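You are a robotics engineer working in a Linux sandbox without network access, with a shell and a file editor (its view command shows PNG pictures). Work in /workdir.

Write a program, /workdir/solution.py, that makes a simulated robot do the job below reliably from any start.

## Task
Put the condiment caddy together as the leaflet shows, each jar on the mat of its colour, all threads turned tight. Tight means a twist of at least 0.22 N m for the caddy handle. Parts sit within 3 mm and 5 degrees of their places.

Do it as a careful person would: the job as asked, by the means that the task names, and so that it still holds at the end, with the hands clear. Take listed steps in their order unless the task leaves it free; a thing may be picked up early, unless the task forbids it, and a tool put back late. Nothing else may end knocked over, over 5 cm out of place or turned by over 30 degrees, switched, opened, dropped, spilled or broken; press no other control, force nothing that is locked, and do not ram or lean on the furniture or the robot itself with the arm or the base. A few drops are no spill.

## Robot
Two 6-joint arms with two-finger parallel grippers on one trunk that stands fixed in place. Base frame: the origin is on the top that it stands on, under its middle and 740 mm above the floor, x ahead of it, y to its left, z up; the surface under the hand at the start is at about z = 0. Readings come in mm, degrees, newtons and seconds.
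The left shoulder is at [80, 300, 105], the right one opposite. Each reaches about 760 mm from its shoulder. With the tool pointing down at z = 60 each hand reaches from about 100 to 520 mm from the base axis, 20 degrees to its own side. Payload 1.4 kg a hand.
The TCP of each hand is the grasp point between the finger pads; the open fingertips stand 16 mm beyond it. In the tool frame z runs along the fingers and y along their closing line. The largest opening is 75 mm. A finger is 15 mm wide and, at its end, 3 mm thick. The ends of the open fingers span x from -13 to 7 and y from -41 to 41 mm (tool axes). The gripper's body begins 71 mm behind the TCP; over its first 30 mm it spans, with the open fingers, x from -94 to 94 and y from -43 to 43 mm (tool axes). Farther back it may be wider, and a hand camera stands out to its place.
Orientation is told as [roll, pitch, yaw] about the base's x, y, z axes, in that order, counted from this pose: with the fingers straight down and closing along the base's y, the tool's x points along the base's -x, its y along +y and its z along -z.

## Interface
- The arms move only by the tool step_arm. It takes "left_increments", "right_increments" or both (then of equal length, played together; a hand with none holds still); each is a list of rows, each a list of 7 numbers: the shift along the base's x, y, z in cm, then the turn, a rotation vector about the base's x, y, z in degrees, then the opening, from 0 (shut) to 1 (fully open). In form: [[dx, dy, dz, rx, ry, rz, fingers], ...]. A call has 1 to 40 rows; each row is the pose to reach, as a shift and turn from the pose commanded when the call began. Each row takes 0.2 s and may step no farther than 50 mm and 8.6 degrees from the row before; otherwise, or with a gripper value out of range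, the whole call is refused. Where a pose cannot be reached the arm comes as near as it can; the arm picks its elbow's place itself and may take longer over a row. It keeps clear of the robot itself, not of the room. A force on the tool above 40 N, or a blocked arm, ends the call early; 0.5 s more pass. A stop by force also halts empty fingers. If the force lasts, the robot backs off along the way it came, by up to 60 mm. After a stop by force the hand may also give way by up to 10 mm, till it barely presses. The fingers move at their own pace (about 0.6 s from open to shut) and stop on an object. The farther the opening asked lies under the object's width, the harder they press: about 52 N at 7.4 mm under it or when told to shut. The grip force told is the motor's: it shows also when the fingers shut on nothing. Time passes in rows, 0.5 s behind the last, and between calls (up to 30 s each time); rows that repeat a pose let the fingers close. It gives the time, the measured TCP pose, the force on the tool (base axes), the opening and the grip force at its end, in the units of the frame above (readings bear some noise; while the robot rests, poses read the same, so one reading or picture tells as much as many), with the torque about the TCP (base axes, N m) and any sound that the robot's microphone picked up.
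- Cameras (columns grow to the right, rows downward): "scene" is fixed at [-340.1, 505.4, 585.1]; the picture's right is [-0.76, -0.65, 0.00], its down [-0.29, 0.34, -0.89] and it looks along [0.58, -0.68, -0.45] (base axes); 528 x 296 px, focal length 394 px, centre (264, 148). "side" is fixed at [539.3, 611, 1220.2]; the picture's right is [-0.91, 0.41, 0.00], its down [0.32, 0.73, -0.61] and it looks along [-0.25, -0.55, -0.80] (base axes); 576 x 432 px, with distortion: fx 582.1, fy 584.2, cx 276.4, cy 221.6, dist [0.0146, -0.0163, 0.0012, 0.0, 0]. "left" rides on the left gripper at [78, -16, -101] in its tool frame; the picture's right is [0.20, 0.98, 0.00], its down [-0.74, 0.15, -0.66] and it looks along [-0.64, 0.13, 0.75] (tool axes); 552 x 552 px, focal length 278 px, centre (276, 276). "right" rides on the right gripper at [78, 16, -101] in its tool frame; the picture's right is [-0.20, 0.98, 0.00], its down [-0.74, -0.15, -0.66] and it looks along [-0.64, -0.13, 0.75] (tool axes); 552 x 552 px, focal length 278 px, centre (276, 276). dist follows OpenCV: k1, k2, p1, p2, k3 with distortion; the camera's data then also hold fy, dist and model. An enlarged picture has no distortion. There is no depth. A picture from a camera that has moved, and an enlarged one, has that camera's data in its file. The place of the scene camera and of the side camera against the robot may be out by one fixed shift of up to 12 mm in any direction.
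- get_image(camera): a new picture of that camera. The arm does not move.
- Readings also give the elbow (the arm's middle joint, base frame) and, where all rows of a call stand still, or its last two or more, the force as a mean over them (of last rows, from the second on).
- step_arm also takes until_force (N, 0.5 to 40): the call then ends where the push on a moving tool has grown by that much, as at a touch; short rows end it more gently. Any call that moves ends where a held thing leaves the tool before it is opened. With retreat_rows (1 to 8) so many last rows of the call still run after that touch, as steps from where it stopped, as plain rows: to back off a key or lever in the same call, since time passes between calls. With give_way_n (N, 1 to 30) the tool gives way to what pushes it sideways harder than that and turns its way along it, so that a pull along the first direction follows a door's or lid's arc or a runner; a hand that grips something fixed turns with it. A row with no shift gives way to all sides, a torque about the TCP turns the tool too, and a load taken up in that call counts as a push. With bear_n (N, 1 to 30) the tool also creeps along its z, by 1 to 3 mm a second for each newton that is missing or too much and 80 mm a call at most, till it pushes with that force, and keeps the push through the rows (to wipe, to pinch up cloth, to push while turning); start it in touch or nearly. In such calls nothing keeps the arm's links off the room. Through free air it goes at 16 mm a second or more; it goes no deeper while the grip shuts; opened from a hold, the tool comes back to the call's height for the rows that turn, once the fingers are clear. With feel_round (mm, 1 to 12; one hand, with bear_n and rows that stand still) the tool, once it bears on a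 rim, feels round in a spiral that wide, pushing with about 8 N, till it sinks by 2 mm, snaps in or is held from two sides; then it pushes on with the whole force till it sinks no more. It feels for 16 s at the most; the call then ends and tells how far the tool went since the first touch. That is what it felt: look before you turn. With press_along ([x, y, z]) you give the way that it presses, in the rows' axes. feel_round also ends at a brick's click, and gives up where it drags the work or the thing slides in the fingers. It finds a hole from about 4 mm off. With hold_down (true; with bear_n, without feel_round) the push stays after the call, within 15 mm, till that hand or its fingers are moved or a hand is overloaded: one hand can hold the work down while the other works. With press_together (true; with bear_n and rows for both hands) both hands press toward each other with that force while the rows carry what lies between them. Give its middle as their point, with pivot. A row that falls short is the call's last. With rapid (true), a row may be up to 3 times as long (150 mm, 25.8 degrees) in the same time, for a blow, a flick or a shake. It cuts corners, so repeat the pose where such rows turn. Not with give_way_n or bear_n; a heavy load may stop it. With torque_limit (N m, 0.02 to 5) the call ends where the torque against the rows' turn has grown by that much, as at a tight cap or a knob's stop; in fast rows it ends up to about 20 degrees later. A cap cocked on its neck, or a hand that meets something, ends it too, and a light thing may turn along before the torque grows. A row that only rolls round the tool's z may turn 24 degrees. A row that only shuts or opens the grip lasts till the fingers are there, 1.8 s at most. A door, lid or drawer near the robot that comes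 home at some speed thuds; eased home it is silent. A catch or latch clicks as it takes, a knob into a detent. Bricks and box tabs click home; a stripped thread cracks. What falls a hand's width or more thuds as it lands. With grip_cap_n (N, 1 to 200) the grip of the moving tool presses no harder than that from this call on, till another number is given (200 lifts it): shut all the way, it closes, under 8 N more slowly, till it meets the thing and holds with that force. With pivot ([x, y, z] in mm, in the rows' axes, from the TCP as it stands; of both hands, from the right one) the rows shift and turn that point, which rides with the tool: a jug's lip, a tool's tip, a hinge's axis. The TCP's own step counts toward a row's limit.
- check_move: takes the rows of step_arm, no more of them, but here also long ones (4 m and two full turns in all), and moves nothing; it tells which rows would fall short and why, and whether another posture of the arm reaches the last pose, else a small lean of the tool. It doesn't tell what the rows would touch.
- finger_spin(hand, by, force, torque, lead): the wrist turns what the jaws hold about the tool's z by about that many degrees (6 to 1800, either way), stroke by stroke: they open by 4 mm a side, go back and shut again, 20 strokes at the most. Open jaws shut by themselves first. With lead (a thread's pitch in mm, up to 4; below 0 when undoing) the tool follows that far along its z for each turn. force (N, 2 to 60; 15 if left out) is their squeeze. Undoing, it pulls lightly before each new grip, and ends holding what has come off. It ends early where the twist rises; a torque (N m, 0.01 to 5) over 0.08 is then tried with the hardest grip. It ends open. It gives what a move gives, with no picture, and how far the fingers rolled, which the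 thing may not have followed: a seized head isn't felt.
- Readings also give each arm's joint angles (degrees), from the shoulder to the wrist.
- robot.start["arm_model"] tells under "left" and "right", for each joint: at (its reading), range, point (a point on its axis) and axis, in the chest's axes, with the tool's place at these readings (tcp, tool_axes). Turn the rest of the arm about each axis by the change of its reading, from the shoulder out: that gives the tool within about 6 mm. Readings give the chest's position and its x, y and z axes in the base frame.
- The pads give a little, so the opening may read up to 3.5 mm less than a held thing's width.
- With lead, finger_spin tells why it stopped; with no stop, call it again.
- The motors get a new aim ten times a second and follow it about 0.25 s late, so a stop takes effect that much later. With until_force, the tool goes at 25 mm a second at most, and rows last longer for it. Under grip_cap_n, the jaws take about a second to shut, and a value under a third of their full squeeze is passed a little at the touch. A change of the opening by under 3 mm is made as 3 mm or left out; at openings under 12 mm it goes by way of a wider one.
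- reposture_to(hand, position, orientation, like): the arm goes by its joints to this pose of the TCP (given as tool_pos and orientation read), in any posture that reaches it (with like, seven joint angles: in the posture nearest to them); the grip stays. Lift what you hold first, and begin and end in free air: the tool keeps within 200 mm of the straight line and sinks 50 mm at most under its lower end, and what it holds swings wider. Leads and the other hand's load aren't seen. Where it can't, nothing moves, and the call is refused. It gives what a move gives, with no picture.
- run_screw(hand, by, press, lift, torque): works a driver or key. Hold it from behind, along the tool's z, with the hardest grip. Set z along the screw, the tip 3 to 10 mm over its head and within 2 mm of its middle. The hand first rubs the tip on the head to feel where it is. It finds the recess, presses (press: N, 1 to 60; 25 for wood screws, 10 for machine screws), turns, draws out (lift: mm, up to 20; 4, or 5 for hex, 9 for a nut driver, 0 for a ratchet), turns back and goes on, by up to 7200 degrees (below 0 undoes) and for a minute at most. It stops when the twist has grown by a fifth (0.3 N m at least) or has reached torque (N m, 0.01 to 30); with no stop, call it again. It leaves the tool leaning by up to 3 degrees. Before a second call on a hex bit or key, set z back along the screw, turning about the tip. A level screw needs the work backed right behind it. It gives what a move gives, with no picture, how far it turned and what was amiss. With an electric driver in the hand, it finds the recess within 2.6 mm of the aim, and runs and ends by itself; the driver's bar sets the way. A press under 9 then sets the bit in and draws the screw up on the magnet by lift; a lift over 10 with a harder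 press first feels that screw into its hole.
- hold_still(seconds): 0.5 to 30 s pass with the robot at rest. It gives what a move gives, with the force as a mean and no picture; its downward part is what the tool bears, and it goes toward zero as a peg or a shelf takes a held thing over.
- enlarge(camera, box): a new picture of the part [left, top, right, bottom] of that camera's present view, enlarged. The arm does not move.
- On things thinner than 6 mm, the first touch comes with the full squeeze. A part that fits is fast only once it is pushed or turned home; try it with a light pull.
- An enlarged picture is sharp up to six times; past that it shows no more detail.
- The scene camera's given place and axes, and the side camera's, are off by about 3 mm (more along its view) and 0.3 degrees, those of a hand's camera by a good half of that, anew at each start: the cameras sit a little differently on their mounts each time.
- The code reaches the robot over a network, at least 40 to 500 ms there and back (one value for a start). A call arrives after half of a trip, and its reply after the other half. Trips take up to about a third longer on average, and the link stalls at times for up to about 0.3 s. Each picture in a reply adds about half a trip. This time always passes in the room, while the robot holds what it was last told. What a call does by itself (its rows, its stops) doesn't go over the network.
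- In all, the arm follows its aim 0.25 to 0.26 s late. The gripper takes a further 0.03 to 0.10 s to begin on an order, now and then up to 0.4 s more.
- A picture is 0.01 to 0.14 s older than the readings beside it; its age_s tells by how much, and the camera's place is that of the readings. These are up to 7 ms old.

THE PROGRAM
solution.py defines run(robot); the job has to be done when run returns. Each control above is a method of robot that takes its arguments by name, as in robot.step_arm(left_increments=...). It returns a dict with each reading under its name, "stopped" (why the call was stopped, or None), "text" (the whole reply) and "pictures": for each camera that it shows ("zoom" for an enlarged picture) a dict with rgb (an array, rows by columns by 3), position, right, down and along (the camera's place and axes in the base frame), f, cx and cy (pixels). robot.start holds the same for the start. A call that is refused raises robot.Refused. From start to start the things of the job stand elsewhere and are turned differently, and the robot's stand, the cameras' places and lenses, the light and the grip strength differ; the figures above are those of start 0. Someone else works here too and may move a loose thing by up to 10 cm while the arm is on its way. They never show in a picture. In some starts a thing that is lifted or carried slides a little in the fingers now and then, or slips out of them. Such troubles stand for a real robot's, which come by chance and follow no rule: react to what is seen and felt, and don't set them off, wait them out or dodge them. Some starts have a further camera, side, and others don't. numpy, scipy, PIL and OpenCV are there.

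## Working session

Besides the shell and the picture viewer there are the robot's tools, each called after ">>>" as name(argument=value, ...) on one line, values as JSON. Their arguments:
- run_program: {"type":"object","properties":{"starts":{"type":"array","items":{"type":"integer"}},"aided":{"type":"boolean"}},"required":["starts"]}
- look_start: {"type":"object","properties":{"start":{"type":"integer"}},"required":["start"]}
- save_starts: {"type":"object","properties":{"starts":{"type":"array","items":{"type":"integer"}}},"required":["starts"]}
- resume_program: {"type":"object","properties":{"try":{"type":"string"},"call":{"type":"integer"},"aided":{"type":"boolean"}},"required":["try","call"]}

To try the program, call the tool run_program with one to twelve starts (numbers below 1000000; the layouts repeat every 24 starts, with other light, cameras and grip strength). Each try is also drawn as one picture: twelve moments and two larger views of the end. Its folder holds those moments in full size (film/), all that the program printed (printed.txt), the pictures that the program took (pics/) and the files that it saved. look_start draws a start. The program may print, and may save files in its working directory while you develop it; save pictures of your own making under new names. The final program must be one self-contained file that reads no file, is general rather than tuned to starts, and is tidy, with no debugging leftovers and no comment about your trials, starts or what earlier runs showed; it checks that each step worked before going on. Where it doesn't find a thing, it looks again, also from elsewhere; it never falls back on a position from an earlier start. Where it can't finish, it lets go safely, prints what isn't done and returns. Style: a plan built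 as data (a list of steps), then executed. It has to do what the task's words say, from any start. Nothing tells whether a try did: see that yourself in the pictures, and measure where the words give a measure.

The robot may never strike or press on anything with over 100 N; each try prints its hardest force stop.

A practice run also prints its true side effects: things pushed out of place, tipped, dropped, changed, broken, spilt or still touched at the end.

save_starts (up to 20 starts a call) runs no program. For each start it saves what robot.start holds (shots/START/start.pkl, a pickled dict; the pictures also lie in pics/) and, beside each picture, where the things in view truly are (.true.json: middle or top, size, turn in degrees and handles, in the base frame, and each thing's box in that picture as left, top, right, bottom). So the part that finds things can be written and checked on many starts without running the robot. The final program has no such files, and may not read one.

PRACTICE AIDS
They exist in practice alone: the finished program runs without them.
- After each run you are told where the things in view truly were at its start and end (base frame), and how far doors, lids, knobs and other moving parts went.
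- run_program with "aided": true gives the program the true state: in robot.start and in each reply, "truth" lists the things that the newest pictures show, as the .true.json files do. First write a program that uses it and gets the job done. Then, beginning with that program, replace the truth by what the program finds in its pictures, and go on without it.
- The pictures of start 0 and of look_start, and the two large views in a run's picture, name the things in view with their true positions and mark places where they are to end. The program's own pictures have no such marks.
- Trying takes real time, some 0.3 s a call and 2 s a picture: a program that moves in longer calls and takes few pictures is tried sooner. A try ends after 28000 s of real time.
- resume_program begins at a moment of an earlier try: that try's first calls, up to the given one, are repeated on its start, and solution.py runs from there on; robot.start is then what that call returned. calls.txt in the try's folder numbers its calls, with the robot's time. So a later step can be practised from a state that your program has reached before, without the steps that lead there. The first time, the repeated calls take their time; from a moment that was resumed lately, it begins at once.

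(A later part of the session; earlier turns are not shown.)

```bash
cd /workdir && cat src/b_things.py src/a_geometry.py
```

```text
# ---------------------------------------------------------------- what the things look like

TABLE, STONE, WOOD, BRASS = (152, 126, 82), (107, 109, 102), (138, 102, 72), (155, 122, 56)
GOLD, DARK, WHITE, STEEL, GLASS = (190, 166, 98), (42, 33, 24), (220, 218, 207), (130, 127, 120), (120, 112, 100)
WALNUT = (98, 64, 42)
MATS = {"green": ((-44, 44), (104, 174, 72)), "brown": ((44, 44), (155, 103, 62)),
        "red": ((-44, -44), (196, 68, 54)), "white": ((44, -44), WHITE)}
CONTENTS = {"green": (144, 164, 84), "brown": (128, 84, 58), "red": (165, 64, 51), "white": (220, 217, 200)}
SIDE_SOCKETS = [(82, 0), (0, 82), (0, -82), (-82, 0)]
CORNER_SOCKETS = [(82, 82), (82, -82), (-82, 82), (-82, -82)]
RACK_HOLES = [shift(-90 + 42 * k, y, 8) for y in (24, -24) for k in range(4)]
BASE_TOP, ROD_TOP, PLATE_SEAT, PLATE_TOP, RACK_TOP = 22.0, 83.0, 48.0, 7.0, 28.0
PILLAR_LENGTH, BOWL_DEPTH = 44, 5.5


class Solid:
    """A convex piece of a thing.  Without a colour it is an obstacle that pictures do not show."""

    def __init__(self, corners, colour=None, bores=()):
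        self.corners, self.colour, self.bores = np.array(corners, float), colour, bores
        self.planes = np.unique(ConvexHull(self.corners).equations.round(5), axis=0)
        self.middle = (self.corners.min(0) + self.corners.max(0)) / 2
        self.half = self.corners.max(0) - self.middle
        self.flat = self.half[2] < 0.5
        self.radius = np.linalg.norm(self.corners - self.middle, axis=1).max()

    def distance(self, points):
        return (points @ self.planes[:, :3].T + self.planes[:, 3]).max(-1)

    def hit(self, eye, rays):
        """How far each ray from the eye goes before it meets the piece."""
        depth = np.full(len(rays), np.inf)
        offset = self.middle - eye
        near = np.flatnonzero(offset @ offset - (rays @ offset) ** 2 < self.radius ** 2)
        rays = rays[near]
        speed = rays @ self.planes[:, :3].T + 1e-12
        reach = -(self.planes[:, :3] @ eye + self.planes[:, 3]) / speed
        enter = np.where(speed < 0, reach, 0).max(1)
        leave = np.where(speed > 0, reach, 1e5).min(1)
        met = enter < leave
        for x, y, radius in self.bores:
            ends = eye[:2] + rays[:, :2] * np.array([enter, leave])[..., None]
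            met &= np.linalg.norm(ends - (x, y), axis=-1).max(0) > radius
        depth[near[met]] = enter[met]
        return depth


def shaded(colour):
    return tuple(int(0.7 * part) for part in colour)


def circle(radius, z, at=(0, 0), count=32):
    angles = np.arange(count) * 2 * math.pi / count
    return np.c_[at[0] + radius * np.cos(angles), at[1] + radius * np.sin(angles), np.full(count, z)]


def lathe(colour, *profile, at=(0, 0)):
    """A round piece, given by (radius, height) pairs."""
    return Solid(np.concatenate([circle(radius, z, at) for radius, z in profile]), colour)


def spot(colour, radius, z, at):
    return lathe(colour, (radius, z - 0.1), (radius, z), at=at)


def block(colour, xs, ys, zs, bores=()):
    return Solid(list(itertools.product(xs, ys, zs)), colour, bores)


def capsule(start, end, radius):
    ball = radius * 1.1 * unit(np.array([p for p in itertools.product((-1, 0, 1), repeat=3) if any(p)]))
    return Solid(np.r_[ball + start, ball + end])


ROUND = 15


def turned(span, step, rest=np.eye(4)):
    return [turn(Z, yaw) @ rest for yaw in range(0, span, step)]


def fallen(middle, height, angle=90.0):
    """The pose of a thing that has toppled by an angle, with a point of its axis at a height over the origin."""
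    return shift(0, 0, height) @ turn(Y, angle) @ shift(0, 0, -middle)


@dataclass(eq=False)
class Kind:
    """A sort of thing."""
    name: str
    solids: list
    rests: dict         # the poses in which it can rest on the table, by the height at which they show best
    grip: float = 0.0   # how far down on it the fingertips reach
    width: float = 0.0  # how wide it is there
    spin: int = ROUND   # a turn by this angle about its axis changes nothing
    faces: tuple = (0,)  # the yaws from which it sits well in the fingers
    faint: float = 0.3  # a close picture that fits no better than this does not show it
    sure: float = 0.4   # with more evidence than this it is certainly there
    waists: tuple = ()  # where along its axis it can be gripped when it lies, and its width there; the best first
    on_side: list = None  # its pieces when it lies, if it looks different then


UPRIGHT = [np.eye(4)]
BASE = Kind("base", [
    block(STONE, (-100, 100), (-100, 100), (0, BASE_TOP)),
    *[spot(colour, 29.1, BASE_TOP + 0.3, at) for at, colour in MATS.values()],
    *[spot(GOLD, 9.6, BASE_TOP + 0.2, at) for at in SIDE_SOCKETS + CORNER_SOCKETS],
    *[spot(DARK, 6.45, BASE_TOP + 0.3, at) for at in SIDE_SOCKETS + CORNER_SOCKETS],
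    lathe(BRASS, (4, BASE_TOP), (4, ROD_TOP))], {BASE_TOP: turned(360, 10)}, spin=360, faint=0.5)
PLATE = Kind("ring plate", [
    block(WOOD, (-94.3, 94.3), (-94.3, 94.3), (0, PLATE_TOP),
          [(*at, 27.45) for at, _ in MATS.values()] + [(*at, 6.5) for at in SIDE_SOCKETS + CORNER_SOCKETS]),
    lathe(GOLD, (11.5, PLATE_TOP), (11.5, 23)), spot(DARK, 5, 23.1, (0, 0))],
    {PLATE_TOP: turned(90, 6)}, 9, 23, 90, (0, 22.5, 45, 67.5), 0.4)
RACK = Kind("rack", [
    block(WOOD, (-112, 112), (-42, 42), (0, RACK_TOP)), spot(DARK, 13, RACK_TOP + 0.1, (88, 0)),
    *[spot(DARK, 7, RACK_TOP + 0.1, hole[:2, 3]) for hole in RACK_HOLES]], {RACK_TOP: turned(360, 6)}, spin=360)
LEAFLET = Kind("leaflet", [Solid([(x, y, z) for y in (-210, 210) for x, z in ((-100, 0), (0, 280), (100, 0))], WHITE)],
               {0: turned(78, 6, turn(Z, -36))}, spin=180)
PILLAR = Kind("pillar", [
    lathe(BRASS, (3.5, 0), (5, 2.5), (5, 9)), lathe(BRASS, (9, 9), (9, 35)), lathe(BRASS, (5, 35), (5, 41.5), (3.5, 44))],
    {20: UPRIGHT, 10: turned(180, 15, fallen(22, 9))}, 15, 18, faint=0.58, sure=0.58, waists=((27, 18), (32, 18)))
LID = Kind("lid", [
    lathe(None, (18, 0), (26.5, 6.5), (26.5, 8.7)), lathe(WHITE, (26.5, 8.7), (8, 14)),
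    lathe(WOOD, (6, 14), (8, 17), (8, 28), (6, 30))],
    {12: UPRIGHT, 19: turned(360, 30, fallen(8.7, 19, 134))}, 16, 16, faint=0.45, sure=0.52, waists=((7.5, 53),))
JARS = {name: Kind(name + " jar", [lathe(GLASS, (26.2, 0.7), (26.2, 22)), lathe(shaded(colour), (23.3, 22), (23.3, 53.9)),
                                   spot(colour, 23.3, 54, (0, 0)), lathe(None, (26, 0), (26, 70))],
                   {50: UPRIGHT, 30: turned(360, 15, fallen(35, 26))}, 43, 52, waists=((55, 52), (35, 52), (15, 52)),
                   on_side=[lathe(colour, (23.3, 4), (23.3, 54)), lathe(None, (26, 0), (26, 70))])
        for name, colour in CONTENTS.items()}
HANDLE = Kind("handle", [
    lathe(BRASS, (11.5, 0), (11.5, 18), (6, 26)), lathe(BRASS, (6, 26), (6, 88)),
    lathe(WOOD, (14, 88), (17, 91), (17, 111), (14, 114))],
    {14: turned(360, 10, fallen(57, 14.9, 86.6)), 110: UPRIGHT}, 88, 34, waists=((100, 34), (57, 12), (10, 23)))
SPOON = Kind("spoon", [
    lathe(WALNUT, (3.5, 0), (5, 2), (5, 83), (3.5, 85)),
    Solid([(10.8 * x, y, 105 + 15.5 * z) for size, y in ((1, -1), (0.85, 2), (0.5, 4.5)) for x, z, _ in circle(size, 0, count=20)],
          STEEL)], {5: turned(360, 10, fallen(60, 5) @ turn(Z, 90))}, 88, 22, 360, (90, 270),
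    waists=((100, 22), (70, 10), (40, 10), (12, 10)))
TRUNK = Kind("trunk", [lathe(None, (52, 0), (50, 110)), capsule((0, 0, 100), (-100, 0, 700), 30),
                       *[block(None, (24, 100), (y - 102, y + 102), (0, 12)) for y in (-300, 300)]], {})
FOOT = Kind("arm's foot", [lathe(None, (48, -105), (48, 35))], {})


@dataclass(eq=False)
class Thing:
    kind: Kind
    pose: np.ndarray

    def pieces(self):
        solids = self.kind.on_side if self.kind.on_side and not self.upright() else self.kind.solids
        return [(self.pose, solid) for solid in solids]

    def corners(self):
        return carried(self.pose, np.concatenate([solid.corners for solid in self.kind.solids]))

    def middle(self):
        return (self.corners().min(0) + self.corners().max(0)) / 2

    def underside(self):
        return self.corners()[:, 2].min()

    def upright(self):
        return lean(self.pose) < 45


FEET = {side: Thing(FOOT, shift(arm_root(side))) for side in SIDES.values()}
BODY = [Thing(TRUNK, np.eye(4)), *FEET.values()]


@functools.lru_cache(None)
def hand_solids(width, side):
    """Fingers, palm, wrist and camera, in the tool's frame."""
    section = [(16, -5, 7, 3), (-9, -25, 7, 10), (-35, -45, 8, 17), (-54, -95, 7, 23)]
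    fingers = [Solid([(x, sign * (width / 2 + y), z) for z, back, front, thick in pair
                      for x in (back, front) for y in (0, thick)])
               for sign in (-1, 1) for pair in zip(section, section[1:])]
    return (*fingers, block(None, (-92, 0), (-44, 44), (-86, -58)), lathe(None, (30, -170), (30, -86), at=(-44, 0)),
            block(None, (64, 100), (-16 * side - 16, -16 * side + 16), (-130, -98)))
"""Assemble the condiment caddy as its leaflet shows.

The hand cameras survey the table, both arms are calibrated on the caddy's base, and then PLAN is
carried out step by step.  Every part is located by fitting its edges in a picture: before it is
taken, while it is held and after it has been put down.  Units are mm, degrees and newtons.
"""
import collections
import contextlib
import functools
import itertools
import math
from dataclasses import dataclass, replace

import cv2
import numpy as np
from scipy import fft
from scipy.optimize import least_squares
from scipy.spatial import ConvexHull

# ---------------------------------------------------------------- poses (4 x 4 matrices)

X, Y, Z = np.eye(3)
FINGERS_DOWN = np.diag([-1.0, 1.0, -1.0, 1.0])


class Trouble(Exception):
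    """An action did not work out."""


def shift(x, y=None, z=None):
    x, y, z = x if y is None else (x, y, z)
    return np.array([[1.0, 0, 0, x], [0, 1.0, 0, y], [0, 0, 1.0, z], [0, 0, 0, 1.0]])


def turn(axis, degrees=1.0):
    """A turn about an axis, by so many degrees times the axis' length."""
    x, y, z = axis.tolist()
    length = math.hypot(x, y, z) or 1e-12
    x, y, z, angle = x / length, y / length, z / length, math.radians(degrees * length)
    c, s, v = math.cos(angle), math.sin(angle), 1 - math.cos(angle)
    return np.array([[c + x * x * v, x * y * v - z * s, x * z * v + y * s, 0.0],
                     [x * y * v + z * s, c + y * y * v, y * z * v - x * s, 0.0],
                     [x * z * v - y * s, y * z * v + x * s, c + z * z * v, 0.0], [0.0, 0.0, 0.0, 1.0]])


def nudge(six):
    """The pose that a shift and a rotation vector describe."""
    T = turn(six[3:])
    T[:3, 3] = six[:3]
    return T


def rotation_vector(R):
    axis = np.array([R[2, 1] - R[1, 2], R[0, 2] - R[2, 0], R[1, 0] - R[0, 1]]) / 2
    sine = np.linalg.norm(axis)
    return axis * math.degrees(math.atan2(sine, (R.trace() - 1) / 2)) / max(sine, 1e-12)


def as_six(T):
    return np.concatenate([T[:3, 3], rotation_vector(T[:3, :3])])


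def inverse(T):
    return np.linalg.inv(T)


def carried(T, points):
    return np.asarray(points, float) @ T[:3, :3].T + T[:3, 3]


def step_between(A, B):
    """Shift and rotation vector, in the base's axes, that lead from pose A to pose B."""
    return np.concatenate([B[:3, 3] - A[:3, 3], rotation_vector(B[:3, :3] @ A[:3, :3].T)])


def stepped(T, six):
    """The pose that a shift and a turn about its own origin, both in the base's axes, make of T."""
    result = turn(six[3:]) @ T
    result[:3, 3] = T[:3, 3] + six[:3]
    return result


def line(A, B, count):
    """Poses on the straight way from A (left out) to B."""
    six = step_between(A, B)
    return [stepped(A, six * k / count) for k in range(1, count + 1)]


def raised(T, height):
    return shift(0, 0, height) @ T


def swung(T, centre, degrees):
    """A pose turned about the upright axis through a point."""
    return shift(centre) @ turn(Z, degrees) @ shift(-centre) @ T


def standing(x, y, z=0.0, yaw=0.0):
    return shift(x, y, z) @ turn(Z, yaw)


def tool_pose(point, yaw, tilt):
    """Tool at a point, its camera looking toward yaw, its fingers tilted forward from straight down."""
    return shift(point) @ turn(Z, yaw) @ turn(Y, -tilt) @ FINGERS_DOWN


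def heading(vector):
    return math.degrees(math.atan2(vector[1], vector[0]))


def lean(T):
    return math.degrees(math.acos(np.clip(T[2, 2], -1, 1)))


def wrapped(angle, period=360):
    return (angle + period / 2) % period - period / 2


def apart(A, B):
    """Level distance between two poses."""
    return math.hypot(*(A[:2, 3] - B[:2, 3]))


def unit(vectors):
    return vectors / np.maximum(np.linalg.norm(vectors, axis=-1, keepdims=True), 1e-9)


# ---------------------------------------------------------------- the arms' build

SIDES = {"left": 1, "right": -1}
SHOULDER_OUT, UPPER_ARM, FOREARM, ELBOW_ZERO, WRIST = 20.0, 264.0, 252.2, 13.76, 73.94
WRIST_TO_TCP = np.array([44.0, 0.0, 166.4])
JOINT_LOW = np.array([-140.0, -70.0, 25.0, -88.0, -88.0, -118.0])
JOINT_HIGH = np.array([140.0, 110.0, 170.0, 88.0, 88.0, 118.0])
FULL_OPENING = 75.0
HOME = np.array([0.0, 25.0, 76.0, 80.0, 0.0, 0.0])


def arm_root(side):
    return np.array([60.0, 300.0 * side, 105.2])


def slack(q):
    """How far the joints are from the ends of their ranges."""
    return np.minimum(q - JOINT_LOW, JOINT_HIGH - q).min()


def forward(side, q):
    """Tool pose for the joints: swing, shoulder, elbow, wrist pitch, wrist yaw, roll."""
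    upper, fore, wrist = np.radians([q[1], q[1] + q[2] - ELBOW_ZERO, q[1] + q[2] + q[3]])
    out = SHOULDER_OUT + UPPER_ARM * math.sin(upper) + FOREARM * math.sin(fore) + WRIST * math.sin(wrist)
    up = UPPER_ARM * math.cos(upper) + FOREARM * math.cos(fore) + WRIST * math.cos(wrist)
    return (shift(arm_root(side)) @ turn(Z, q[0]) @ shift(out, 0, up) @ turn(Y, math.degrees(wrist))
            @ turn(X, q[4]) @ turn(Z, q[5]) @ shift(WRIST_TO_TCP))


def backward(side, T):
    """Joints for a tool pose, or None where the arm is too short."""
    centre = T[:3, 3] - T[:3, :3] @ WRIST_TO_TCP - arm_root(side)
    swing = heading(centre)
    R = turn(Z, -swing)[:3, :3] @ T[:3, :3]
    pitch = math.atan2(R[0, 2], R[2, 2])
    out = math.hypot(centre[0], centre[1]) - SHOULDER_OUT - WRIST * math.sin(pitch)
    up = centre[2] - WRIST * math.cos(pitch)
    cosine = (out ** 2 + up ** 2 - UPPER_ARM ** 2 - FOREARM ** 2) / (2 * UPPER_ARM * FOREARM)
    if abs(cosine) > 1:
        return None
    bend = math.acos(cosine)
    shoulder = math.atan2(out, up) - math.atan2(FOREARM * math.sin(bend), UPPER_ARM + FOREARM * cosine)
    q = np.degrees([0, shoulder, bend, pitch - shoulder - bend, -math.asin(R[1, 2]), math.atan2(R[1, 0], R[1, 1])])
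    return wrapped(q + [swing, 0, ELBOW_ZERO, -ELBOW_ZERO, 0, 0])


# An arm's errors: joint zeros (6), sag per N m (3), shift (3) and tilt (2) of its foot, seat of its camera (6).
ERROR_MEAN = np.r_[0, 0.2, -0.15, 0, 0, 0, 0.04, 0.04, 0.2, 0, 0, -4, 0, -0.6, np.zeros(6)]
ERROR_SPREAD = np.r_[0.5, 0.35, 0.3, 3, 2.5, 3, 0.01, 0.04, 0.07, 15, 10, 5, 0.2, 0.35, 1.2, 1.2, 1.2, 0.15, 0.15, 0.15]


def joint_errors(errors, q):
    """How far the joints truly are from their readings: by their zeros, and by the torque of the arm's weight."""
    wrist = 1.3 * math.sin(math.radians(q[1] + q[2] + q[3]))
    elbow = wrist + 4.8 * math.sin(math.radians(q[1] + q[2] - ELBOW_ZERO))
    shoulder = elbow + 8.1 * math.sin(math.radians(q[1]))
    return errors[:6] + [0, errors[6] * shoulder, errors[7] * elbow, errors[8] * wrist, 0, 0]


def foot_error(side, errors):
    return shift(arm_root(side)) @ nudge(np.r_[errors[9:14], 0]) @ shift(-arm_root(side))


def true_tool(side, errors, q):
    return foot_error(side, errors) @ forward(side, q + joint_errors(errors, q))
```

```bash
cd /workdir && cat src/c_vision.py src/e_survey.py
```

```text
# ---------------------------------------------------------------- pictures

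def tone(rgb):
    """Brightness (played down) and two colour ratios, which shadows leave alone."""
    red, green, blue = np.moveaxis(np.log(np.asarray(rgb, np.float32) + 5), -1, 0)
    return np.stack([0.25 * green, 1.5 * (red - green), green - blue], -1)


def evened(tones):
    """Take the light's strength and cast out of a picture, going by the bare table in it."""
    small = cv2.resize(tones, None, fx=0.125, fy=0.125, interpolation=cv2.INTER_AREA) - tone(TABLE)
    weights = np.exp(-np.square(small[..., 1:] / 0.1).sum(-1, keepdims=True))
    sums = np.dstack([small * weights, weights])
    sums = cv2.GaussianBlur(sums, (0, 0), 3) + 0.03 * sums.mean((0, 1))
    return tones - cv2.resize(sums[..., :3] / (sums[..., 3:] + 1e-4), tones.shape[1::-1])


def sample(image, pixels):
    """An image's values at a table of (column, row) places."""
    return cv2.remap(image, (pixels - 0.5).astype(np.float32), None, cv2.INTER_LINEAR, borderMode=cv2.BORDER_REPLICATE)


def trace(pieces, eye, rays):
    """For each ray the number of the first piece that it meets (-1: none), and how far off that is."""
    first, depth = np.full(len(rays), -1), np.full(len(rays), np.inf)
    for number, (pose, solid) in enumerate(pieces):
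        met = solid.hit((eye - pose[:3, 3]) @ pose[:3, :3], rays @ pose[:3, :3])
        first[met < depth] = number
        depth = np.minimum(depth, met)
    return first, depth


@dataclass
class Outline:
    """Points on a thing's edges (in its frame), their outward directions in a picture and the change of tone there."""
    points: np.ndarray
    normals: np.ndarray
    contrast: np.ndarray
    owners: np.ndarray
    share: float


class View:
    """A hand camera's picture, with the posture that it was taken in."""

    def __init__(self, arm, picture):
        self.arm, self.q = arm, arm.q
        axes, _, mirror = np.linalg.svd(np.array([picture["right"], picture["down"], picture["along"]], float).T)
        given = shift(picture["position"])
        given[:3, :3] = axes @ mirror
        self.mount = inverse(arm.reading) @ given
        self.focal, self.centre = picture["f"], np.array([picture["cx"], picture["cy"]])
        self.rgb = cv2.GaussianBlur(np.ascontiguousarray(picture["rgb"], np.uint8), (0, 0), 0.6)
        self.tone = evened(tone(cv2.GaussianBlur(self.rgb.astype(np.float32), (0, 0), 0.7)))
        self.clear = np.zeros(self.rgb.shape[:2], np.uint8)
        self.clear[4:-4, 4:-4] = 1
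        self.camera = self.mount
        for solid in hand_solids(round(arm.width), arm.side)[:-1]:
            hull = cv2.convexHull(self.pixels(solid.corners).astype(np.int32))
            cv2.fillConvexPoly(self.clear, hull, 0)
            cv2.polylines(self.clear, [hull], True, 0, 7)
        self.camera = self.camera_with(arm.errors)

    def camera_with(self, errors):
        return true_tool(self.arm.side, errors, self.q) @ self.mount @ nudge(errors[14:])

    def local(self, points):
        return (points - self.camera[:3, 3]) @ self.camera[:3, :3]

    def pixels(self, points):
        local = self.local(points)
        return self.centre + self.focal * local[..., :2] / np.maximum(local[..., 2:], 20)

    def rays(self, pixels):
        return unit(np.c_[(pixels - self.centre) / self.focal, np.ones(len(pixels))]) @ self.camera[:3, :3].T

    def shows(self, points):
        return (sample(self.clear, self.pixels(points)[None])[0] > 0) & (self.local(points)[:, 2] > 20)

    def outline(self, thing, others=(), spacing=3.0):
        """The edges of a thing that this picture should show."""
        pieces = [piece for each in (thing, *others) for piece in each.pieces() if piece[1].colour]
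        points, normals, owners = [], [], []
        for number, solid in enumerate(solid for _, solid in thing.pieces() if solid.colour):
            flat = self.pixels(carried(thing.pose, solid.corners)).astype(np.float32)
            loops = [(solid.corners[cv2.convexHull(flat, returnPoints=False)[:, 0]], 1)]
            loops += [(circle(radius, z, at), -1) for *at, radius in solid.bores for z in solid.corners[[0, -1], 2]]
            for loop, outward in loops:
                loop = np.r_[loop, loop[:1]]
                flat = self.pixels(carried(thing.pose, loop))
                runs = np.diff(flat, axis=0)
                way = np.r_[0, np.cumsum(np.linalg.norm(runs, axis=1) + 1e-6)]
                count = int(np.clip(way[-1] / spacing, 8, 100))
                marks = (np.arange(count) + 0.5) * way[-1] / count
                outward *= np.sign(cv2.contourArea(flat.astype(np.float32), True))
                points.append(np.array([np.interp(marks, way, column) for column in loop.T]).T)
                normals.append(unit(runs[np.searchsorted(way, marks) - 1])[:, ::-1] * (outward, -outward))
                owners += [number] * count
        points, normals = np.concatenate(points), np.concatenate(normals)
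        places = carried(thing.pose, points)
        pixels, eye = self.pixels(places), self.camera[:3, 3]
        inner, _ = trace(pieces, eye, self.rays(pixels - 0.7 * normals))
        outer, depth = trace(pieces, eye, self.rays(pixels + 1.5 * normals))
        tones = tone([solid.colour for _, solid in pieces] + [TABLE])
        contrast = tones[inner] - tones[outer]
        kept = ((inner == owners) & (depth > np.linalg.norm(places - eye, axis=1) - 5)
                & (np.linalg.norm(contrast, axis=1) > 0.12))
        shown = kept & self.shows(places)
        return Outline(points[shown], normals[shown], contrast[shown], inner[shown], shown.sum() / max(kept.sum(), 1))

    def response(self, outline, pixels, reach=1.5):
        """How well the change of tone at these places (..., point, 2) agrees with an outline's, from 0 to 1."""
        change = sample(self.tone, pixels - reach * outline.normals) - sample(self.tone, pixels + reach * outline.normals)
        along = (change * unit(outline.contrast)).sum(-1)
        return along / (np.abs(along) + 0.35 * np.linalg.norm(outline.contrast, axis=1))

    def edges(self, outline, pose, reach):
        """The edge nearest each point of an outline: where it is, and how clearly it shows."""
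        pixels = self.pixels(carried(pose, outline.points))
        offsets = np.arange(-reach, reach + 0.1, 0.5)
        response = self.response(outline, pixels + offsets[:, None, None] * outline.normals)
        best = np.argmax(response * (1 - 0.25 * (offsets[:, None] / reach) ** 2), axis=0)
        pixels = pixels + offsets[best, None] * outline.normals
        offsets = np.arange(-2, 2.1, 0.5)
        profile = sample(self.rgb, pixels + offsets[:, None, None] * outline.normals).astype(float)
        slope = np.maximum((np.diff(profile, axis=0) * unit(profile[-1] - profile[0])).sum(-1), 1e-3) ** 2
        pixels = pixels + ((offsets[1:] - 0.25) @ slope / slope.sum(0))[:, None] * outline.normals
        return pixels, np.clip((response.max(0) - 0.2) / 0.3, 0, 1)


# ---------------------------------------------------------------- fitting a thing to pictures

ON_TABLE = np.array([20, 20, 1.0, 0.3, 0.3, 10])
ASKEW = np.array([20, 20, 8, 12, 12, 10])
SPUN = np.array([1, 1, 0.3, 4, 4, 10])
ANYHOW = np.array([40, 40, 40, 6, 6, 10])
EDGE_ERROR, SWELL = 1.5, 0.7
FREEDOMS = ("x", "y", "z", "roll", "pitch", "yaw")


@dataclass
class Fit:
    pose: np.ndarray
    quality: float
    information: np.ndarray


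def fit(views, thing, others=(), spread=ON_TABLE, reaches=(5, 3, 2), frame=None):
    """Move a thing's model onto its edges.  It may differ by about `spread` from its pose, in the axes of `frame`.

    All edges together may lie about SWELL pixels outside the outline without that moving the model.
    """
    frame = shift(thing.pose[:3, 3]) if frame is None else frame
    pose = thing.pose
    prior = np.diag(1.0 / np.square(spread))
    if thing.kind.spin == ROUND:
        axis = pose[:3, 2] @ frame[:3, :3]
        prior[3:, 3:] += 100 * np.outer(axis, axis)
    swell = 0.0
    for reach in reaches:
        found = []
        for view in views:
            outline = view.outline(Thing(thing.kind, pose), others)
            if len(outline.points) >= 8:
                found.append((view, outline, *view.edges(outline, pose, reach)))
        if not found:
            return Fit(thing.pose, 0.0, prior)
        clearness = np.concatenate([each[3] for each in found])
        for scale in np.array([1, 0.7, 0.5, 0.4]) * reach:
            misses, slopes = map(np.concatenate, zip(*(edge_misses(*each[:3], pose, frame) for each in found)))
            weights = clearness / (1 + ((misses - swell) / scale) ** 2) ** 2 / EDGE_ERROR ** 2
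            shares = weights / (weights.sum() + SWELL ** -2)
            weighted = (slopes - shares @ slopes) * weights[:, None]
            information = weighted.T @ slopes + prior
            moved = as_six(inverse(frame) @ pose @ inverse(thing.pose) @ frame)
            step = np.linalg.solve(information, misses @ weighted - prior @ moved)
            swell = np.clip(shares @ (misses - slopes @ step), -SWELL, SWELL)
            pose = frame @ nudge(moved + step) @ inverse(frame) @ thing.pose
    return Fit(pose, float(np.mean(clearness * (np.abs(misses - swell) < 1.3))), information)


def edge_misses(view, outline, edges, pose, frame):
    """How far (px) the edges lie outside the outline, and how the outline follows a shift and turn in a frame."""
    places = carried(pose, outline.points)
    local = view.local(places)
    outward = np.c_[outline.normals, -(outline.normals * local[:, :2]).sum(1) / local[:, 2]]
    outward = view.focal * outward / local[:, 2:] @ view.camera[:3, :3].T @ frame[:3, :3]
    levers = carried(inverse(frame), places)
    return (((edges - view.pixels(places)) * outline.normals).sum(1),
            np.c_[outward, np.radians(np.cross(levers, outward))])


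def moves_over(**spans):
    """All shifts and turns that some values for x, y, z, roll, pitch and yaw make up."""
    return np.array(list(itertools.product(*(spans.get(name, [0]) for name in FREEDOMS))), float)


def scan(views, thing, others, frame, moves, reach=1.5):
    """How well a thing's outline agrees with pictures at best, and at which pose, among shifts and turns in a frame."""
    poses = frame @ np.array([nudge(move) for move in moves]) @ inverse(frame) @ thing.pose
    agreement = -3e-3 * np.linalg.norm(moves, axis=1)
    for view in views:
        outline = view.outline(thing, others, 4.0)
        if len(outline.points):
            places = outline.points @ poses[:, :3, :3].transpose(0, 2, 1) + poses[:, None, :3, 3]
            agreement += view.response(outline, view.pixels(places), reach).mean(1) / len(views)
    return agreement.max(), poses[agreement.argmax()]


def refit(view, thing, others, spread, frame, scans):
    """Fit a thing where it is thought to be, or farther off if one of some scans clearly shows it better there."""
    best = fit([view], thing, others, spread, (3, 2), frame)
    for spans in scans:
        if best.quality < 0.85:
            _, guess = scan([view], Thing(thing.kind, best.pose), others, frame, moves_over(**spans))
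            far = fit([view], Thing(thing.kind, guess), others, spread, (3, 2), frame)
            best = far if far.quality > best.quality + 0.12 else best
    return best


# ---------------------------------------------------------------- searching the table

TABLE_AREA = np.array([[-20.0, -860.0], [700.0, 860.0]])


def plan_view(views, level, cell, known):
    """The tones that the pictures show on a level plane, with the known things taken out; NaN where none shows it."""
    above = [carried(pose, solid.corners) for thing in known for pose, solid in thing.pieces()]
    above = [np.maximum(corners, (-np.inf, -np.inf, level)) for corners in above if corners[:, 2].max() > level - 2]
    xs, ys = (np.arange(low, high, cell) for low, high in TABLE_AREA.T)
    places = np.stack(np.meshgrid(xs, ys, [level], indexing="ij"), -1)[:, :, 0]
    layers = []
    for view in views:
        pixels, clear = view.pixels(places), view.clear.copy()
        for corners in above:
            if view.local(corners)[:, 2].max() > 20:
                cv2.fillConvexPoly(clear, cv2.convexHull(view.pixels(corners).astype(np.int32)), 0)
        steep = unit(view.camera[:3, 3] - places)[..., 2] > 0.55
        shown = (sample(clear, pixels) > 0) & steep & (view.local(places)[..., 2] > 20)
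        layers.append(np.where(shown[..., None], sample(view.tone, pixels), np.nan))
    layers = np.sort(layers, axis=0)
    count = np.isfinite(layers).sum(0, keepdims=True)
    plan = (np.take_along_axis(layers, (count - 1) // 2, 0) + np.take_along_axis(layers, count // 2, 0))[0] / 2
    for corners in above:
        cells = ((corners[:, :2] - TABLE_AREA[0]) / cell).round().astype(np.int32)
        cv2.fillConvexPoly(plan, cv2.convexHull(cells[:, ::-1]), tone(TABLE).tolist())
    return plan


@functools.lru_cache(None)
def stencils(kind, level, cell):
    """For each resting pose of a kind: where its colours, and the table around it, lie as seen from above."""
    size = max(np.linalg.norm(carried(kind.rests[level][0], solid.corners)[:, :2], axis=1).max() for solid in kind.solids)
    ticks = np.arange(-(size // cell) - 5, size // cell + 6) * cell
    rays = unit(np.array([(x, y, -2e4) for x in ticks for y in ticks]))
    result = []
    for rest in kind.rests[level]:
        pieces = [piece for piece in Thing(kind, rest).pieces() if piece[1].colour]
        first = trace(pieces, 2e4 * Z, rays)[0].reshape(len(ticks), -1)
        masks = {TABLE: cv2.dilate(np.float32(first >= 0), np.ones((9, 9))) * (first < 0)}
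        for number, (_, solid) in enumerate(pieces):
            masks[solid.colour] = masks.get(solid.colour, 0) + np.float32(first == number)
        masks = {colour: mask / math.sqrt(mask.sum()) for colour, mask in masks.items() if mask.sum() >= 6}
        total = sum(mask.sum() for mask in masks.values())
        result.append({colour: mask / total for colour, mask in masks.items()})
    return result


def sightings(views, kind, level, known, floor=0.0, least=0.3):
    """The poses that a kind of thing may have on a floor, as seen from above; the likeliest first."""
    cell = 6.0 if kind in (BASE, LEAFLET) else 3.0
    plan = plan_view(views, floor + level, cell, known)
    margin = len(stencils(kind, level, cell)[0][TABLE]) // 2
    size = [fft.next_fast_len(length + margin, True) for length in plan.shape[:2]]
    likeness = {}
    for colour in set().union(*stencils(kind, level, cell)) - {TABLE}:
        misfit = np.square(plan - tone(colour)).sum(-1) / max(np.square(tone(colour) - tone(TABLE)).sum(), 0.06)
        likeness[colour] = np.clip(1 - misfit, 0, 1)
    likeness[TABLE] = 0.6 * (1 - np.max(list(likeness.values()), axis=0))
    spectra = {colour: fft.rfft2(np.nan_to_num(each, nan=0.2), size) for colour, each in likeness.items()}
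    scores = np.array([fft.irfft2(sum(spectra[colour] * fft.rfft2(mask[::-1, ::-1], size) for colour, mask in masks.items()),
                                  size)[margin:, margin:] for masks in stencils(kind, level, cell)])
    best = scores.max(0)
    spacing = max(24, 0.5 * margin * cell)
    while best.max() > least:
        row, column = np.unravel_index(best.argmax(), best.shape)
        x, y = TABLE_AREA[0] + cell * np.array([row, column])
        yield shift(x, y, floor) @ kind.rests[level][scores[:, row, column].argmax()]
        cv2.circle(best, (int(column), int(row)), int(spacing / cell), 0, -1)


# ---------------------------------------------------------------- calibration

def base_in(view, guess=None):
    """The base as a single picture shows it, or None.  Without a guess the whole picture is searched."""
    for pose in itertools.islice(sightings([view], BASE, BASE_TOP, [], least=0.42), 1) if guess is None else [guess]:
        result = fit([view], Thing(BASE, pose), spread=ANYHOW, reaches=(12, 8, 5, 3, 2), frame=pose @ shift(0, 0, BASE_TOP))
        if result.quality > 0.6 and view.outline(Thing(BASE, result.pose)).share > 0.35:
            return result
    return None


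def calibrate(arms, records):
    """Choose the arms' errors so that all pictures put the base in one place, and return that place.

    A record is a view, the base's top as its camera sees it, and the weights of that measurement.
    """
    count = len(ERROR_MEAN)

    def errors_of(arm, values):
        return ERROR_MEAN + ERROR_SPREAD * values[count * arms.index(arm):][:count]

    def misses(values):
        top = inverse(standing(*values[-3:-1], BASE_TOP, values[-1]))
        seen = [weights @ as_six(top @ view.camera_with(errors_of(view.arm, values)) @ relative)
                for view, relative, weights in records]
        at_home = [step_between(forward(arm.side, HOME), true_tool(arm.side, errors_of(arm, values), HOME))[:3] / 4
                   for arm in arms]
        return np.r_[values[:-3], np.ravel(at_home), np.ravel([six / (1 + six @ six / 30) ** 0.25 for six in seen])]

    first = records[0][0].camera @ records[0][1]
    start = np.r_[np.ravel([(arm.errors - ERROR_MEAN) / ERROR_SPREAD for arm in arms]), first[:2, 3], heading(first[:, 0])]
    values = least_squares(misses, start, method="lm", ftol=1e-5).x
    for arm in arms:
        arm.errors = errors_of(arm, values)
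    return standing(*values[-3:-1], 0, values[-1])


def base_record(view, result):
    scatter = np.linalg.inv(result.information) / 9 + np.diag([0.4, 0.4, 0.4, 0.1, 0.1, 0.1]) ** 2
    return (view, inverse(view.camera) @ result.pose @ shift(0, 0, BASE_TOP),
            np.linalg.inv(np.linalg.cholesky(scatter)))


# ---------------------------------------------------------------- finding the parts

POSSIBLE = 0.25
SCATTER = np.r_[np.zeros((1, 6)), np.random.default_rng(0).normal(size=(1200, 6)) * [12, 12, 10, 14, 14, 14]]


def best_views(views, thing, others, count):
    """The pictures that show a thing best."""
    corners = thing.corners()[::3]
    worth = [view.shows(corners).mean() ** 2 / np.linalg.norm(view.local(corners.mean(0))) for view in views]
    ranked = [views[k] for k in np.argsort(worth)[::-1][:count + 2] if worth[k] > 0]
    return [view for view in ranked if len(view.outline(thing, others).points) >= 12][:count]


def in_hole(thing):
    return thing.kind is SPOON and lean(thing.pose) < 12


def leeway(thing):
    """By about how much a thing at rest may differ from the pose that it is thought to have."""
    return np.array([1, 1, 0.3, 1.5, 1.5, 0.3]) if in_hole(thing) else ON_TABLE


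def overlapping(thing, others):
    """Whether a thing would be where another one is; sockets, holes and the hollow leaflet do not count."""
    def inside(a, b):
        points = np.concatenate([(solid.corners * 0.8 + solid.middle * 0.2)[::3] for solid in a.kind.solids]
                                + [[solid.middle for solid in a.kind.solids]])
        points = carried(inverse(b.pose) @ a.pose, points)
        return any(solid.distance(points).min() < -0.5 for solid in b.kind.solids)

    def lodged(a):
        return in_hole(a) or a.upright() and a.pose[2, 3] > 6

    return any(inside(thing, other) or inside(other, thing) for other in others
               if other.kind is thing.kind or not (lodged(thing) or lodged(other) or other.kind is LEAFLET))


def plausible(thing, others, gap=5):
    """Whether a thing could rest there, but for a gap: on the table or on something, and inside nothing."""
    if thing.underside() < -gap or overlapping(thing, others):
        return False
    points = carried(thing.pose, skin_of(tuple(thing.kind.solids)))
    return thing.underside() < gap or Obstacles([each for each in others if each.kind is not LEAFLET]).distance(points) < gap


def homed_in(views, thing, others):
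    """The best pose round a thing's, however it leans and points, picked from ever closer scatters of poses."""
    angles = (0,) if thing.upright() else range(0, 360, 45 if thing.kind is LID else 180)
    trials = [Thing(thing.kind, swung(thing.pose, thing.middle(), angle)) for angle in angles]
    for size, reach in ((1, 3.5), (0.7, 3), (0.4, 2.5), (0.2, 2)):
        scans = [scan(views, each, others, shift(each.middle()), size * SCATTER, reach) for each in trials]
        trials = [Thing(thing.kind, max(scans, key=lambda pair: pair[0])[1])]
    return fit(views, trials[0], others, ASKEW, frame=shift(trials[0].middle())).pose


def evidence(views, thing, others):
    """How clearly pictures show a thing, from 0 to 0.8.  Each of its materials has to show; what is hidden counts against it."""
    colours = [GLASS if thing.kind in JARS.values() else solid.colour for _, solid in thing.pieces() if solid.colour]
    shown, expected = collections.Counter(), collections.Counter()
    for view in views:
        seen = Thing(thing.kind, fit([view], thing, others, np.minimum(leeway(thing), 1.5), (3, 2)).pose)
        outline = view.outline(seen, others)
        for owner in view.outline(seen).owners:
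            expected[colours[owner]] += 0.25
        if len(outline.points):
            edges, clearness = view.edges(outline, seen.pose, 2)
            near = np.linalg.norm(edges - view.pixels(carried(seen.pose, outline.points)), axis=1) < 1.6
            for owner, mark in zip(outline.owners, clearness * near):
                shown[colours[owner]] += mark
                expected[colours[owner]] += 1
    shares = [(shown[colour] + 0.5) / (count + 2) for colour, count in expected.items()]
    return float(np.prod(shares) ** (1 / len(shares))) if shares else 0.0


def rightly_filled(views, jar):
    """Whether more of a jar's contents, glints aside, shows its own colour than another jar's or the table's."""
    heights = (40, 52) if jar.upright() else (15, 29, 43)
    points = carried(jar.pose, np.concatenate([circle(16, z, count=12) for z in heights]))
    seen = np.concatenate([sample(view.tone, view.pixels(points)[None])[0] for view in views])
    seen = seen if jar.upright() else seen[seen[:, 0] <= np.median(seen[:, 0])]
    votes = np.linalg.norm(seen[:, None] - tone([*CONTENTS.values(), TABLE]), axis=2).argmin(1)
    return np.bincount(votes).argmax() == list(JARS.values()).index(jar.kind)


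def mouth_first(views, jar):
    """A lying jar's contents look the same from both ends; its mouth is where the empty glass glints."""
    def glint(pose):
        glass = carried(pose, np.concatenate([circle(25, z, count=48) for z in range(60, 72, 2)]))
        marks = []
        for view in views:
            free = view.shows(glass) & (trace(jar.pieces()[:1], view.camera[:3, 3], unit(glass - view.camera[:3, 3]))[0] < 0)
            marks += list(np.abs(sample(cv2.Laplacian(view.tone[..., 0], cv2.CV_32F), view.pixels(glass)[None]))[0, free])
        return np.mean(marks or [0])

    return max(jar.pose, jar.pose @ shift(0, 0, 58) @ turn(X, 180), key=glint)


def examined(views, guess, others, askew):
    """A mark for a guess, and the thing as it fits the pictures: in the guessed attitude or, if askew, in any."""
    kind, views = guess.kind, best_views(views, guess, others, 5)
    jar, best = kind in JARS.values(), (0.0, guess)
    if not views or jar and not rightly_filled(views, guess):
        return best
    poses = [fit(views, guess, others, leeway(guess), (40, 20, 10, 5, 3) if kind is LEAFLET else (6, 4, 3, 2)).pose]
    if askew and in_hole(guess):
        poses += [fit(views, Thing(kind, guess.pose @ T), others, SPUN, (6, 4, 3, 2)).pose for T in turned(360, 30)]
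    elif askew and len(views) > 1 and not jar:
        poses.append(homed_in(views, guess, others))
    for thing in (Thing(kind, pose) for pose in poses):
        weight = len(views) / (len(views) + 0.3)
        if jar and not thing.upright():
            thing.pose, weight = mouth_first(views, thing), 0.85 * weight
        mark = weight * evidence(views, thing, others) if plausible(thing, others) else 0
        best = (mark, thing) if mark > best[0] * 1.1 else best
    return best


def candidates(views, guesses, known, askew=False):
    """The things that some guesses lead to, best first, each with its mark."""
    marked = [examined(views, guess, known, askew) for guess in guesses if not overlapping(guess, known)]
    return sorted((pair for pair in marked if pair[0] > POSSIBLE), key=lambda pair: -pair[0])
```

```bash
cd /workdir && cat dev/rec.py dev/full.py dev/stress.py; cat lib/lg.sh; cat /tmp/s2.py; cat lib/ed.py
```

```text
# ---- dev only
import pickle, time, traceback, os, sys
np.set_printoptions(precision=1, suppress=True, linewidth=170)
EV=[]; REC=[None]; JOB=[None]
def ev(*a, show=False):
    s=f'[{REC[0].n}] '+' '.join(str(x) for x in a); EV.append(s)
    if show: print(s)
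KINDS={k.name:k for k in [BASE,PLATE,RACK,HANDLE,LID,PILLAR,SPOON,LEAFLET,*JARS.values()]}
SEENT=[]
def watch(truth):
    held=[a.load.pose[:2,3] for a in (JOB[0].arms if JOB[0] else []) if a.load]
    for t in truth or []:
        c=np.array(t['centre'],float)
        if not any(n==t['name'] and np.linalg.norm(c-p)<8 for n,p in SEENT):
            if sum(n==t['name'] for n,p in SEENT)>=(4 if t['name'] in('brass pillar','jar lid','condiment spoon') else 1) and not any(np.linalg.norm(c[:2]-h)<45 for h in held): ev('TRUTHMOVE',t['name'],c,t.get('tilt'))
            SEENT.append((t['name'],c))
_ji=Job.__init__
def _j(s,r):
    _ji(s,r); JOB[0]=s
Job.__init__=_j
class Rec:
    def __init__(s, robot, n=0):
        s.r=robot; s.start=robot.start; s.Refused=robot.Refused; s.log={n:('start',{},robot.start)}; s.n=n; s.fits=[]; REC[0]=s; s.truth=robot.start.get('truth'); s.snaps={}; s.t=0; s.spent=0
    def __getattr__(s,name):
        def f(**k):
            s.n+=1; t=time.time()
            r=getattr(s.r,name)(**k); s.spent+=time.time()-t
            c=dict(r); c['pictures']={n:{**p,'rgb':cv2.imencode('.jpg',p['rgb'][:,:,::-1],[1,97,cv2.IMWRITE_JPEG_SAMPLING_FACTOR,cv2.IMWRITE_JPEG_SAMPLING_FACTOR_444])[1]} for n,p in r.get('pictures',{}).items()}
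            watch(r.get('truth')); s.truth=r.get('truth') or s.truth; s.t=r.get('t',s.t)
            s.log[s.n]=(name,k,c); s.last=r
            if r.get('stopped') or 'sound' in r['text'] or 'reach' in r['text']: ev('NOTE',r.get('stopped'),[l for l in r['text'].split('\n') if not l.startswith(('left','right','chest','t:'))],show=bool(r.get('stopped')) and len(k)==1)
            return r
        return f
    def dump(s):
        pickle.dump(s.log,open('rec.pkl','wb')); pickle.dump(s.fits,open('fits.pkl','wb')); pickle.dump(s.snaps,open('snaps.pkl','wb')); open('log.txt','w').write('\n'.join(EV)+'\n')
def snap(job,label):
    ix=lambda t: job.things.index(t) if t in job.things else None
    REC[0].snaps[REC[0].n]=pickle.dumps(dict(label=label,things=[(t.kind.name,t.pose) for t in job.things],caddy=[ix(t) for t in job.caddy],
        arms=[{**{k:v for k,v in a.__dict__.items() if k not in('robot','load')},'load':ix(a.load)} for a in job.arms]))
    ev('SNAP',label,'t=%.0f'%REC[0].t)
def restore(robot,run,n):
    d=pickle.loads(pickle.load(open(f'/workdir/runs/{run}/snaps.pkl','rb'))[n]); start=robot.start
    robot=Rec(robot,n); robot.start=pickle.load(open('/workdir/shots/0/start.pkl','rb')); job=Job(robot); JOB[0]=job
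    job.things=[Thing(KINDS[k],p) for k,p in d['things']]; job.caddy=[job.things[i] for i in d['caddy']]; job.placed={p.text:t for t in job.caddy[1:] for p in PLAN if p.kind is t.kind and apart(t.pose,job.caddy[0].pose@p.seat)<10}
    for a,s in zip(job.arms,d['arms']):
        a.__dict__.update(s); a.errors=np.insert(a.errors,12,[0,0]) if len(a.errors)==18 else a.errors; a.load=None if s['load'] is None else job.things[s['load']]
        if 'left_tool_pos' in start: a.read(start)
    return robot,job,d['label']
TN={'ring plate':'ring plate','pillar':'brass pillar','lid':'jar lid','spoon':'condiment spoon','base':'caddy base','red jar':'chilli flake jar','white jar':'sugar jar','brown jar':'fish sauce jar'}
def vs_truth(kind,pose):
    tr=[t for t in REC[0].truth or [] if t['name']==TN.get(kind.name)]
    if not tr: return ''
    c=carried(pose,np.concatenate([s.corners for s in kind.solids])); c=(c.min(0)+c.max(0))/2
    o=min(tr,key=lambda o:np.linalg.norm(c-o['centre'])); d=c-o['centre']
    return f"err {d} tilt {o['tilt']}"+(f" yaw {wrapped(heading(pose[:3,0])-o['yaw'],kind.spin):.0f}" if kind.spin!=ROUND else '') if np.linalg.norm(d)<40 else 'err ?'
_vi=View.__init__
def _view(s,arm,p):
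    _vi(s,arm,p); s.n=REC[0].n; s.width=arm.width
View.__init__=_view
_refit=refit; QUIET=[True]
def refit(v,thing,others,spread,fr,spans):
    r=_refit(v,thing,others,spread,fr,spans); held=thing is v.arm.load
    REC[0].fits.append(dict(n=v.n,arm=v.arm.name,camera=v.camera,kind=thing.kind.name,prior=thing.pose,pose=r.pose,q=r.quality,held=held,tool=v.arm.tool_at(v.q),others=[(o.kind.name,o.pose) for o in others]))
    ev(f'  fit#{len(REC[0].fits)-1}',thing.kind.name,'held' if held else '','q%.2f'%r.quality,'moved',as_six(inverse(fr)@r.pose@inverse(thing.pose)@fr),'at',r.pose[:3,3],vs_truth(thing.kind,r.pose))
    return r
_rh=Bench.refresh_hold
def _r(s,v,j):
    a=v.arm; h=a.hold; p=a.load.pose; _rh(s,v,j); EV[-1]+=' | '+('taken' if np.allclose(a.load.pose,REC[0].fits[-1]['pose']) else f'STEADY {step_between(p,a.load.pose)} '+vs_truth(a.load.kind,a.load.pose))
Bench.refresh_hold=_r
_play=Arm.play
def _p(s,joints,openings=None,**o):
    r=_play(s,joints,openings,**o)
    if not QUIET[0] or r:
        ev('   ',s.name[0],len(joints),'rows',o or '','at',s.tool[:3,3],'miss',step_between(s.tool_at(joints[-1]),s.tool),'F',s.force,'T',s.torque*100,'w%.1f'%s.width,r or '')
    return r
Arm.play=_p
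_choose=Job.choose
def _c(s,step,seat):
    c=_choose(s,step,seat); a=c.arm
    ev('CARRY',step.text,'' if c.thing.kind is step.kind else 'AWAY '+c.thing.kind.name,a.name[0],'%.1f'%c.cost,c.take[:2,3].round(),polar(a,c.take@inverse(c.hold))[[1,3,4,5]].round(),polar(a,c.seat.pose@inverse(c.hold))[[1,3,4,5]].round(),'' if c.seat.support is s.caddy[0] else f'spot {c.seat.pose[:2,3].round()}')
    return c
Job.choose=_c
_cand=candidates
def candidates(views,guesses,known,askew=False):
    t=time.process_time(); r=_cand(views,guesses,known,askew); out=[]; seen=[]
    for m,x in r:
        if all(np.linalg.norm(x.middle()-p)>8 for p in seen) and len(out)<6: seen.append(x.middle()); out.append('%.2f%s l%d'%(m,x.middle().round().astype(int),lean(x.pose)))
    if guesses: ev('cand',guesses[0].kind.name,len(views),'v',len(guesses),'g %.0fs'%(time.process_time()-t),*out)
    return r
_lf=Bench.look_for
def _l(s,views,*a,**k):
    before=list(s.things); r=_lf(s,views,*a,**k); ev('stock',len(views),'views; missing',[k.name for k in STOCK if s.missing(k)],'gone',[t.kind.name for t in before if t not in s.things])
    for t in s.things:
        if t not in before: ev('   +',t.kind.name,t.middle(),round(heading(t.pose[:3,0])),round(lean(t.pose)),vs_truth(t.kind,t.pose))
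    return r
Bench.look_for=_l
_sh=Bench.shown
def _s(s,views,t,fixed=False):
    r=_sh(s,views,t,fixed)
    if fixed or t in s.caddy: ev('shown',t.kind.name,t.pose[:3,3],'%.2f'%r)
    return r
Bench.shown=_s
_ti=Trouble.__init__
def _tr(s,*a):
    _ti(s,*a); ev('TROUBLE',*a)
Trouble.__init__=_tr
_do=Job.do
def _d(s,step):
    QUIET[0]=False; snap(s,step.text); return _do(s,step)
Job.do=_d
_ci=Crank.__init__
def _cr(s,*a):
    _ci(s,*a); ev('CRANK',s.low,s.high)
Crank.__init__=_cr
_put=Job.put
def _pt(s,arm,seat):
    _put(s,arm,seat); snap(s,'put')
Job.put=_pt
def guarded(robot,f):
    t=time.time(); c=time.process_time()
    try: f()
    except Exception: ev(traceback.format_exc()[-(60 if "SystemError" in traceback.format_exc() else 500):],show=True)
    ev('END real %.0f calls %.0f cpu %.0f sim %.0f'%(time.time()-t,robot.spent,time.process_time()-c,robot.t),show=True); robot.dump()
_run=run
def run(robot):
    robot=Rec(robot)
    guarded(robot,lambda:_run(robot))
import random
RNG=[None]; DROP={'armed':False}
_play2=Arm.play
def _p2(s,joints,openings=None,**o):
    if s.load and DROP['armed'] and not o and openings is None:
        if DROP['rows']<len(joints):
            k=DROP['rows']; DROP['armed']=False; j=list(joints[:k+2]); w=min(s.width+8,75); t=s.load
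            _play2(s,j,[0]*max(k-1,0)+[w]*(len(j)-max(k-1,0))); s.grip(w); s.grip(0)
            ev('DROPPED',t.kind.name,'from',t.pose[:3,3],'rel base',(inverse(JOB[0].caddy[0].pose)@t.pose)[:2,3].round(),'w%.0f'%s.width)
            b=inverse(JOB[0].caddy[0].pose); known=[carried(x.pose,np.concatenate([q.corners for q in x.kind.solids])) for x in JOB[0].others(t)]; known=[(c.min(0)+c.max(0))/2 for c in known]
            for x in REC[0].truth or []:
                if min(np.linalg.norm(c-x['centre']) for c in known)>9: ev('LANDED',x['name'],x['centre'],'rel',carried(b,x['centre']).round(),'tilt',x['tilt'])
            snap(JOB[0],'dropped'); raise Trouble('dropped')
        DROP['rows']-=len(joints)
    return _play2(s,joints,openings,**o)
Arm.play=_p2
def stress(job,steps,chance):
    global TRIES; TRIES=11; failed=[]
    while True:
        left=[s for s in job.undone() if s.text not in failed and not (s.kind is LID and s.text[11:] in failed)]
        if not left: break
        step=left[0]
        DROP.update(armed=RNG[0].random()<chance(step),rows=RNG[0].randrange(6,34))
        try: job.do(step)
        except Trouble as e:
            ev('FAILED',step.text,show=True); failed.append(step.text); DROP['armed']=False; job.withdraw()
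            if step.kind in (PILLAR,PLATE) or len(failed)>1: break
    DROP['armed']=False; job.withdraw()
def run(robot):
    robot=Rec(robot); job=Job(robot); RNG[0]=random.Random(int(robot.start['left_tool_pos'][0]*10)+SEED)
    import builtins
    def f():
        job.get_bearings(); stress(job,PLAN,CHANCE)
    globals()['print']=lambda *a: builtins.print(*a) if a[0].startswith('[') and 'NOTE' not in a[0] else None
    guarded(robot,f)
SEED=0
CHANCE=lambda step: 0.25 if step.kind is PILLAR else 0.6
lg () 
{ 
    awk -F'[][]' -v a=$2 -v b=$3 '$2>=a && $2<=b' runs/$1/log.txt | cut -c1-${4:-185}
}
PLAN[:]=[p for p in PLAN if p.kind in (PILLAR,PLATE,SPOON,HANDLE)]
SEED=5
CHANCE=lambda step: 0.0 if step.kind in (PILLAR,PLATE) else 0.75
def sub(f,a,b):
    f='/workdir/src/'+f if '/' not in f else f
    s=open(f).read(); assert s.count(a)>=1,(f,a); open(f,'w').write(s.replace(a,b))
```

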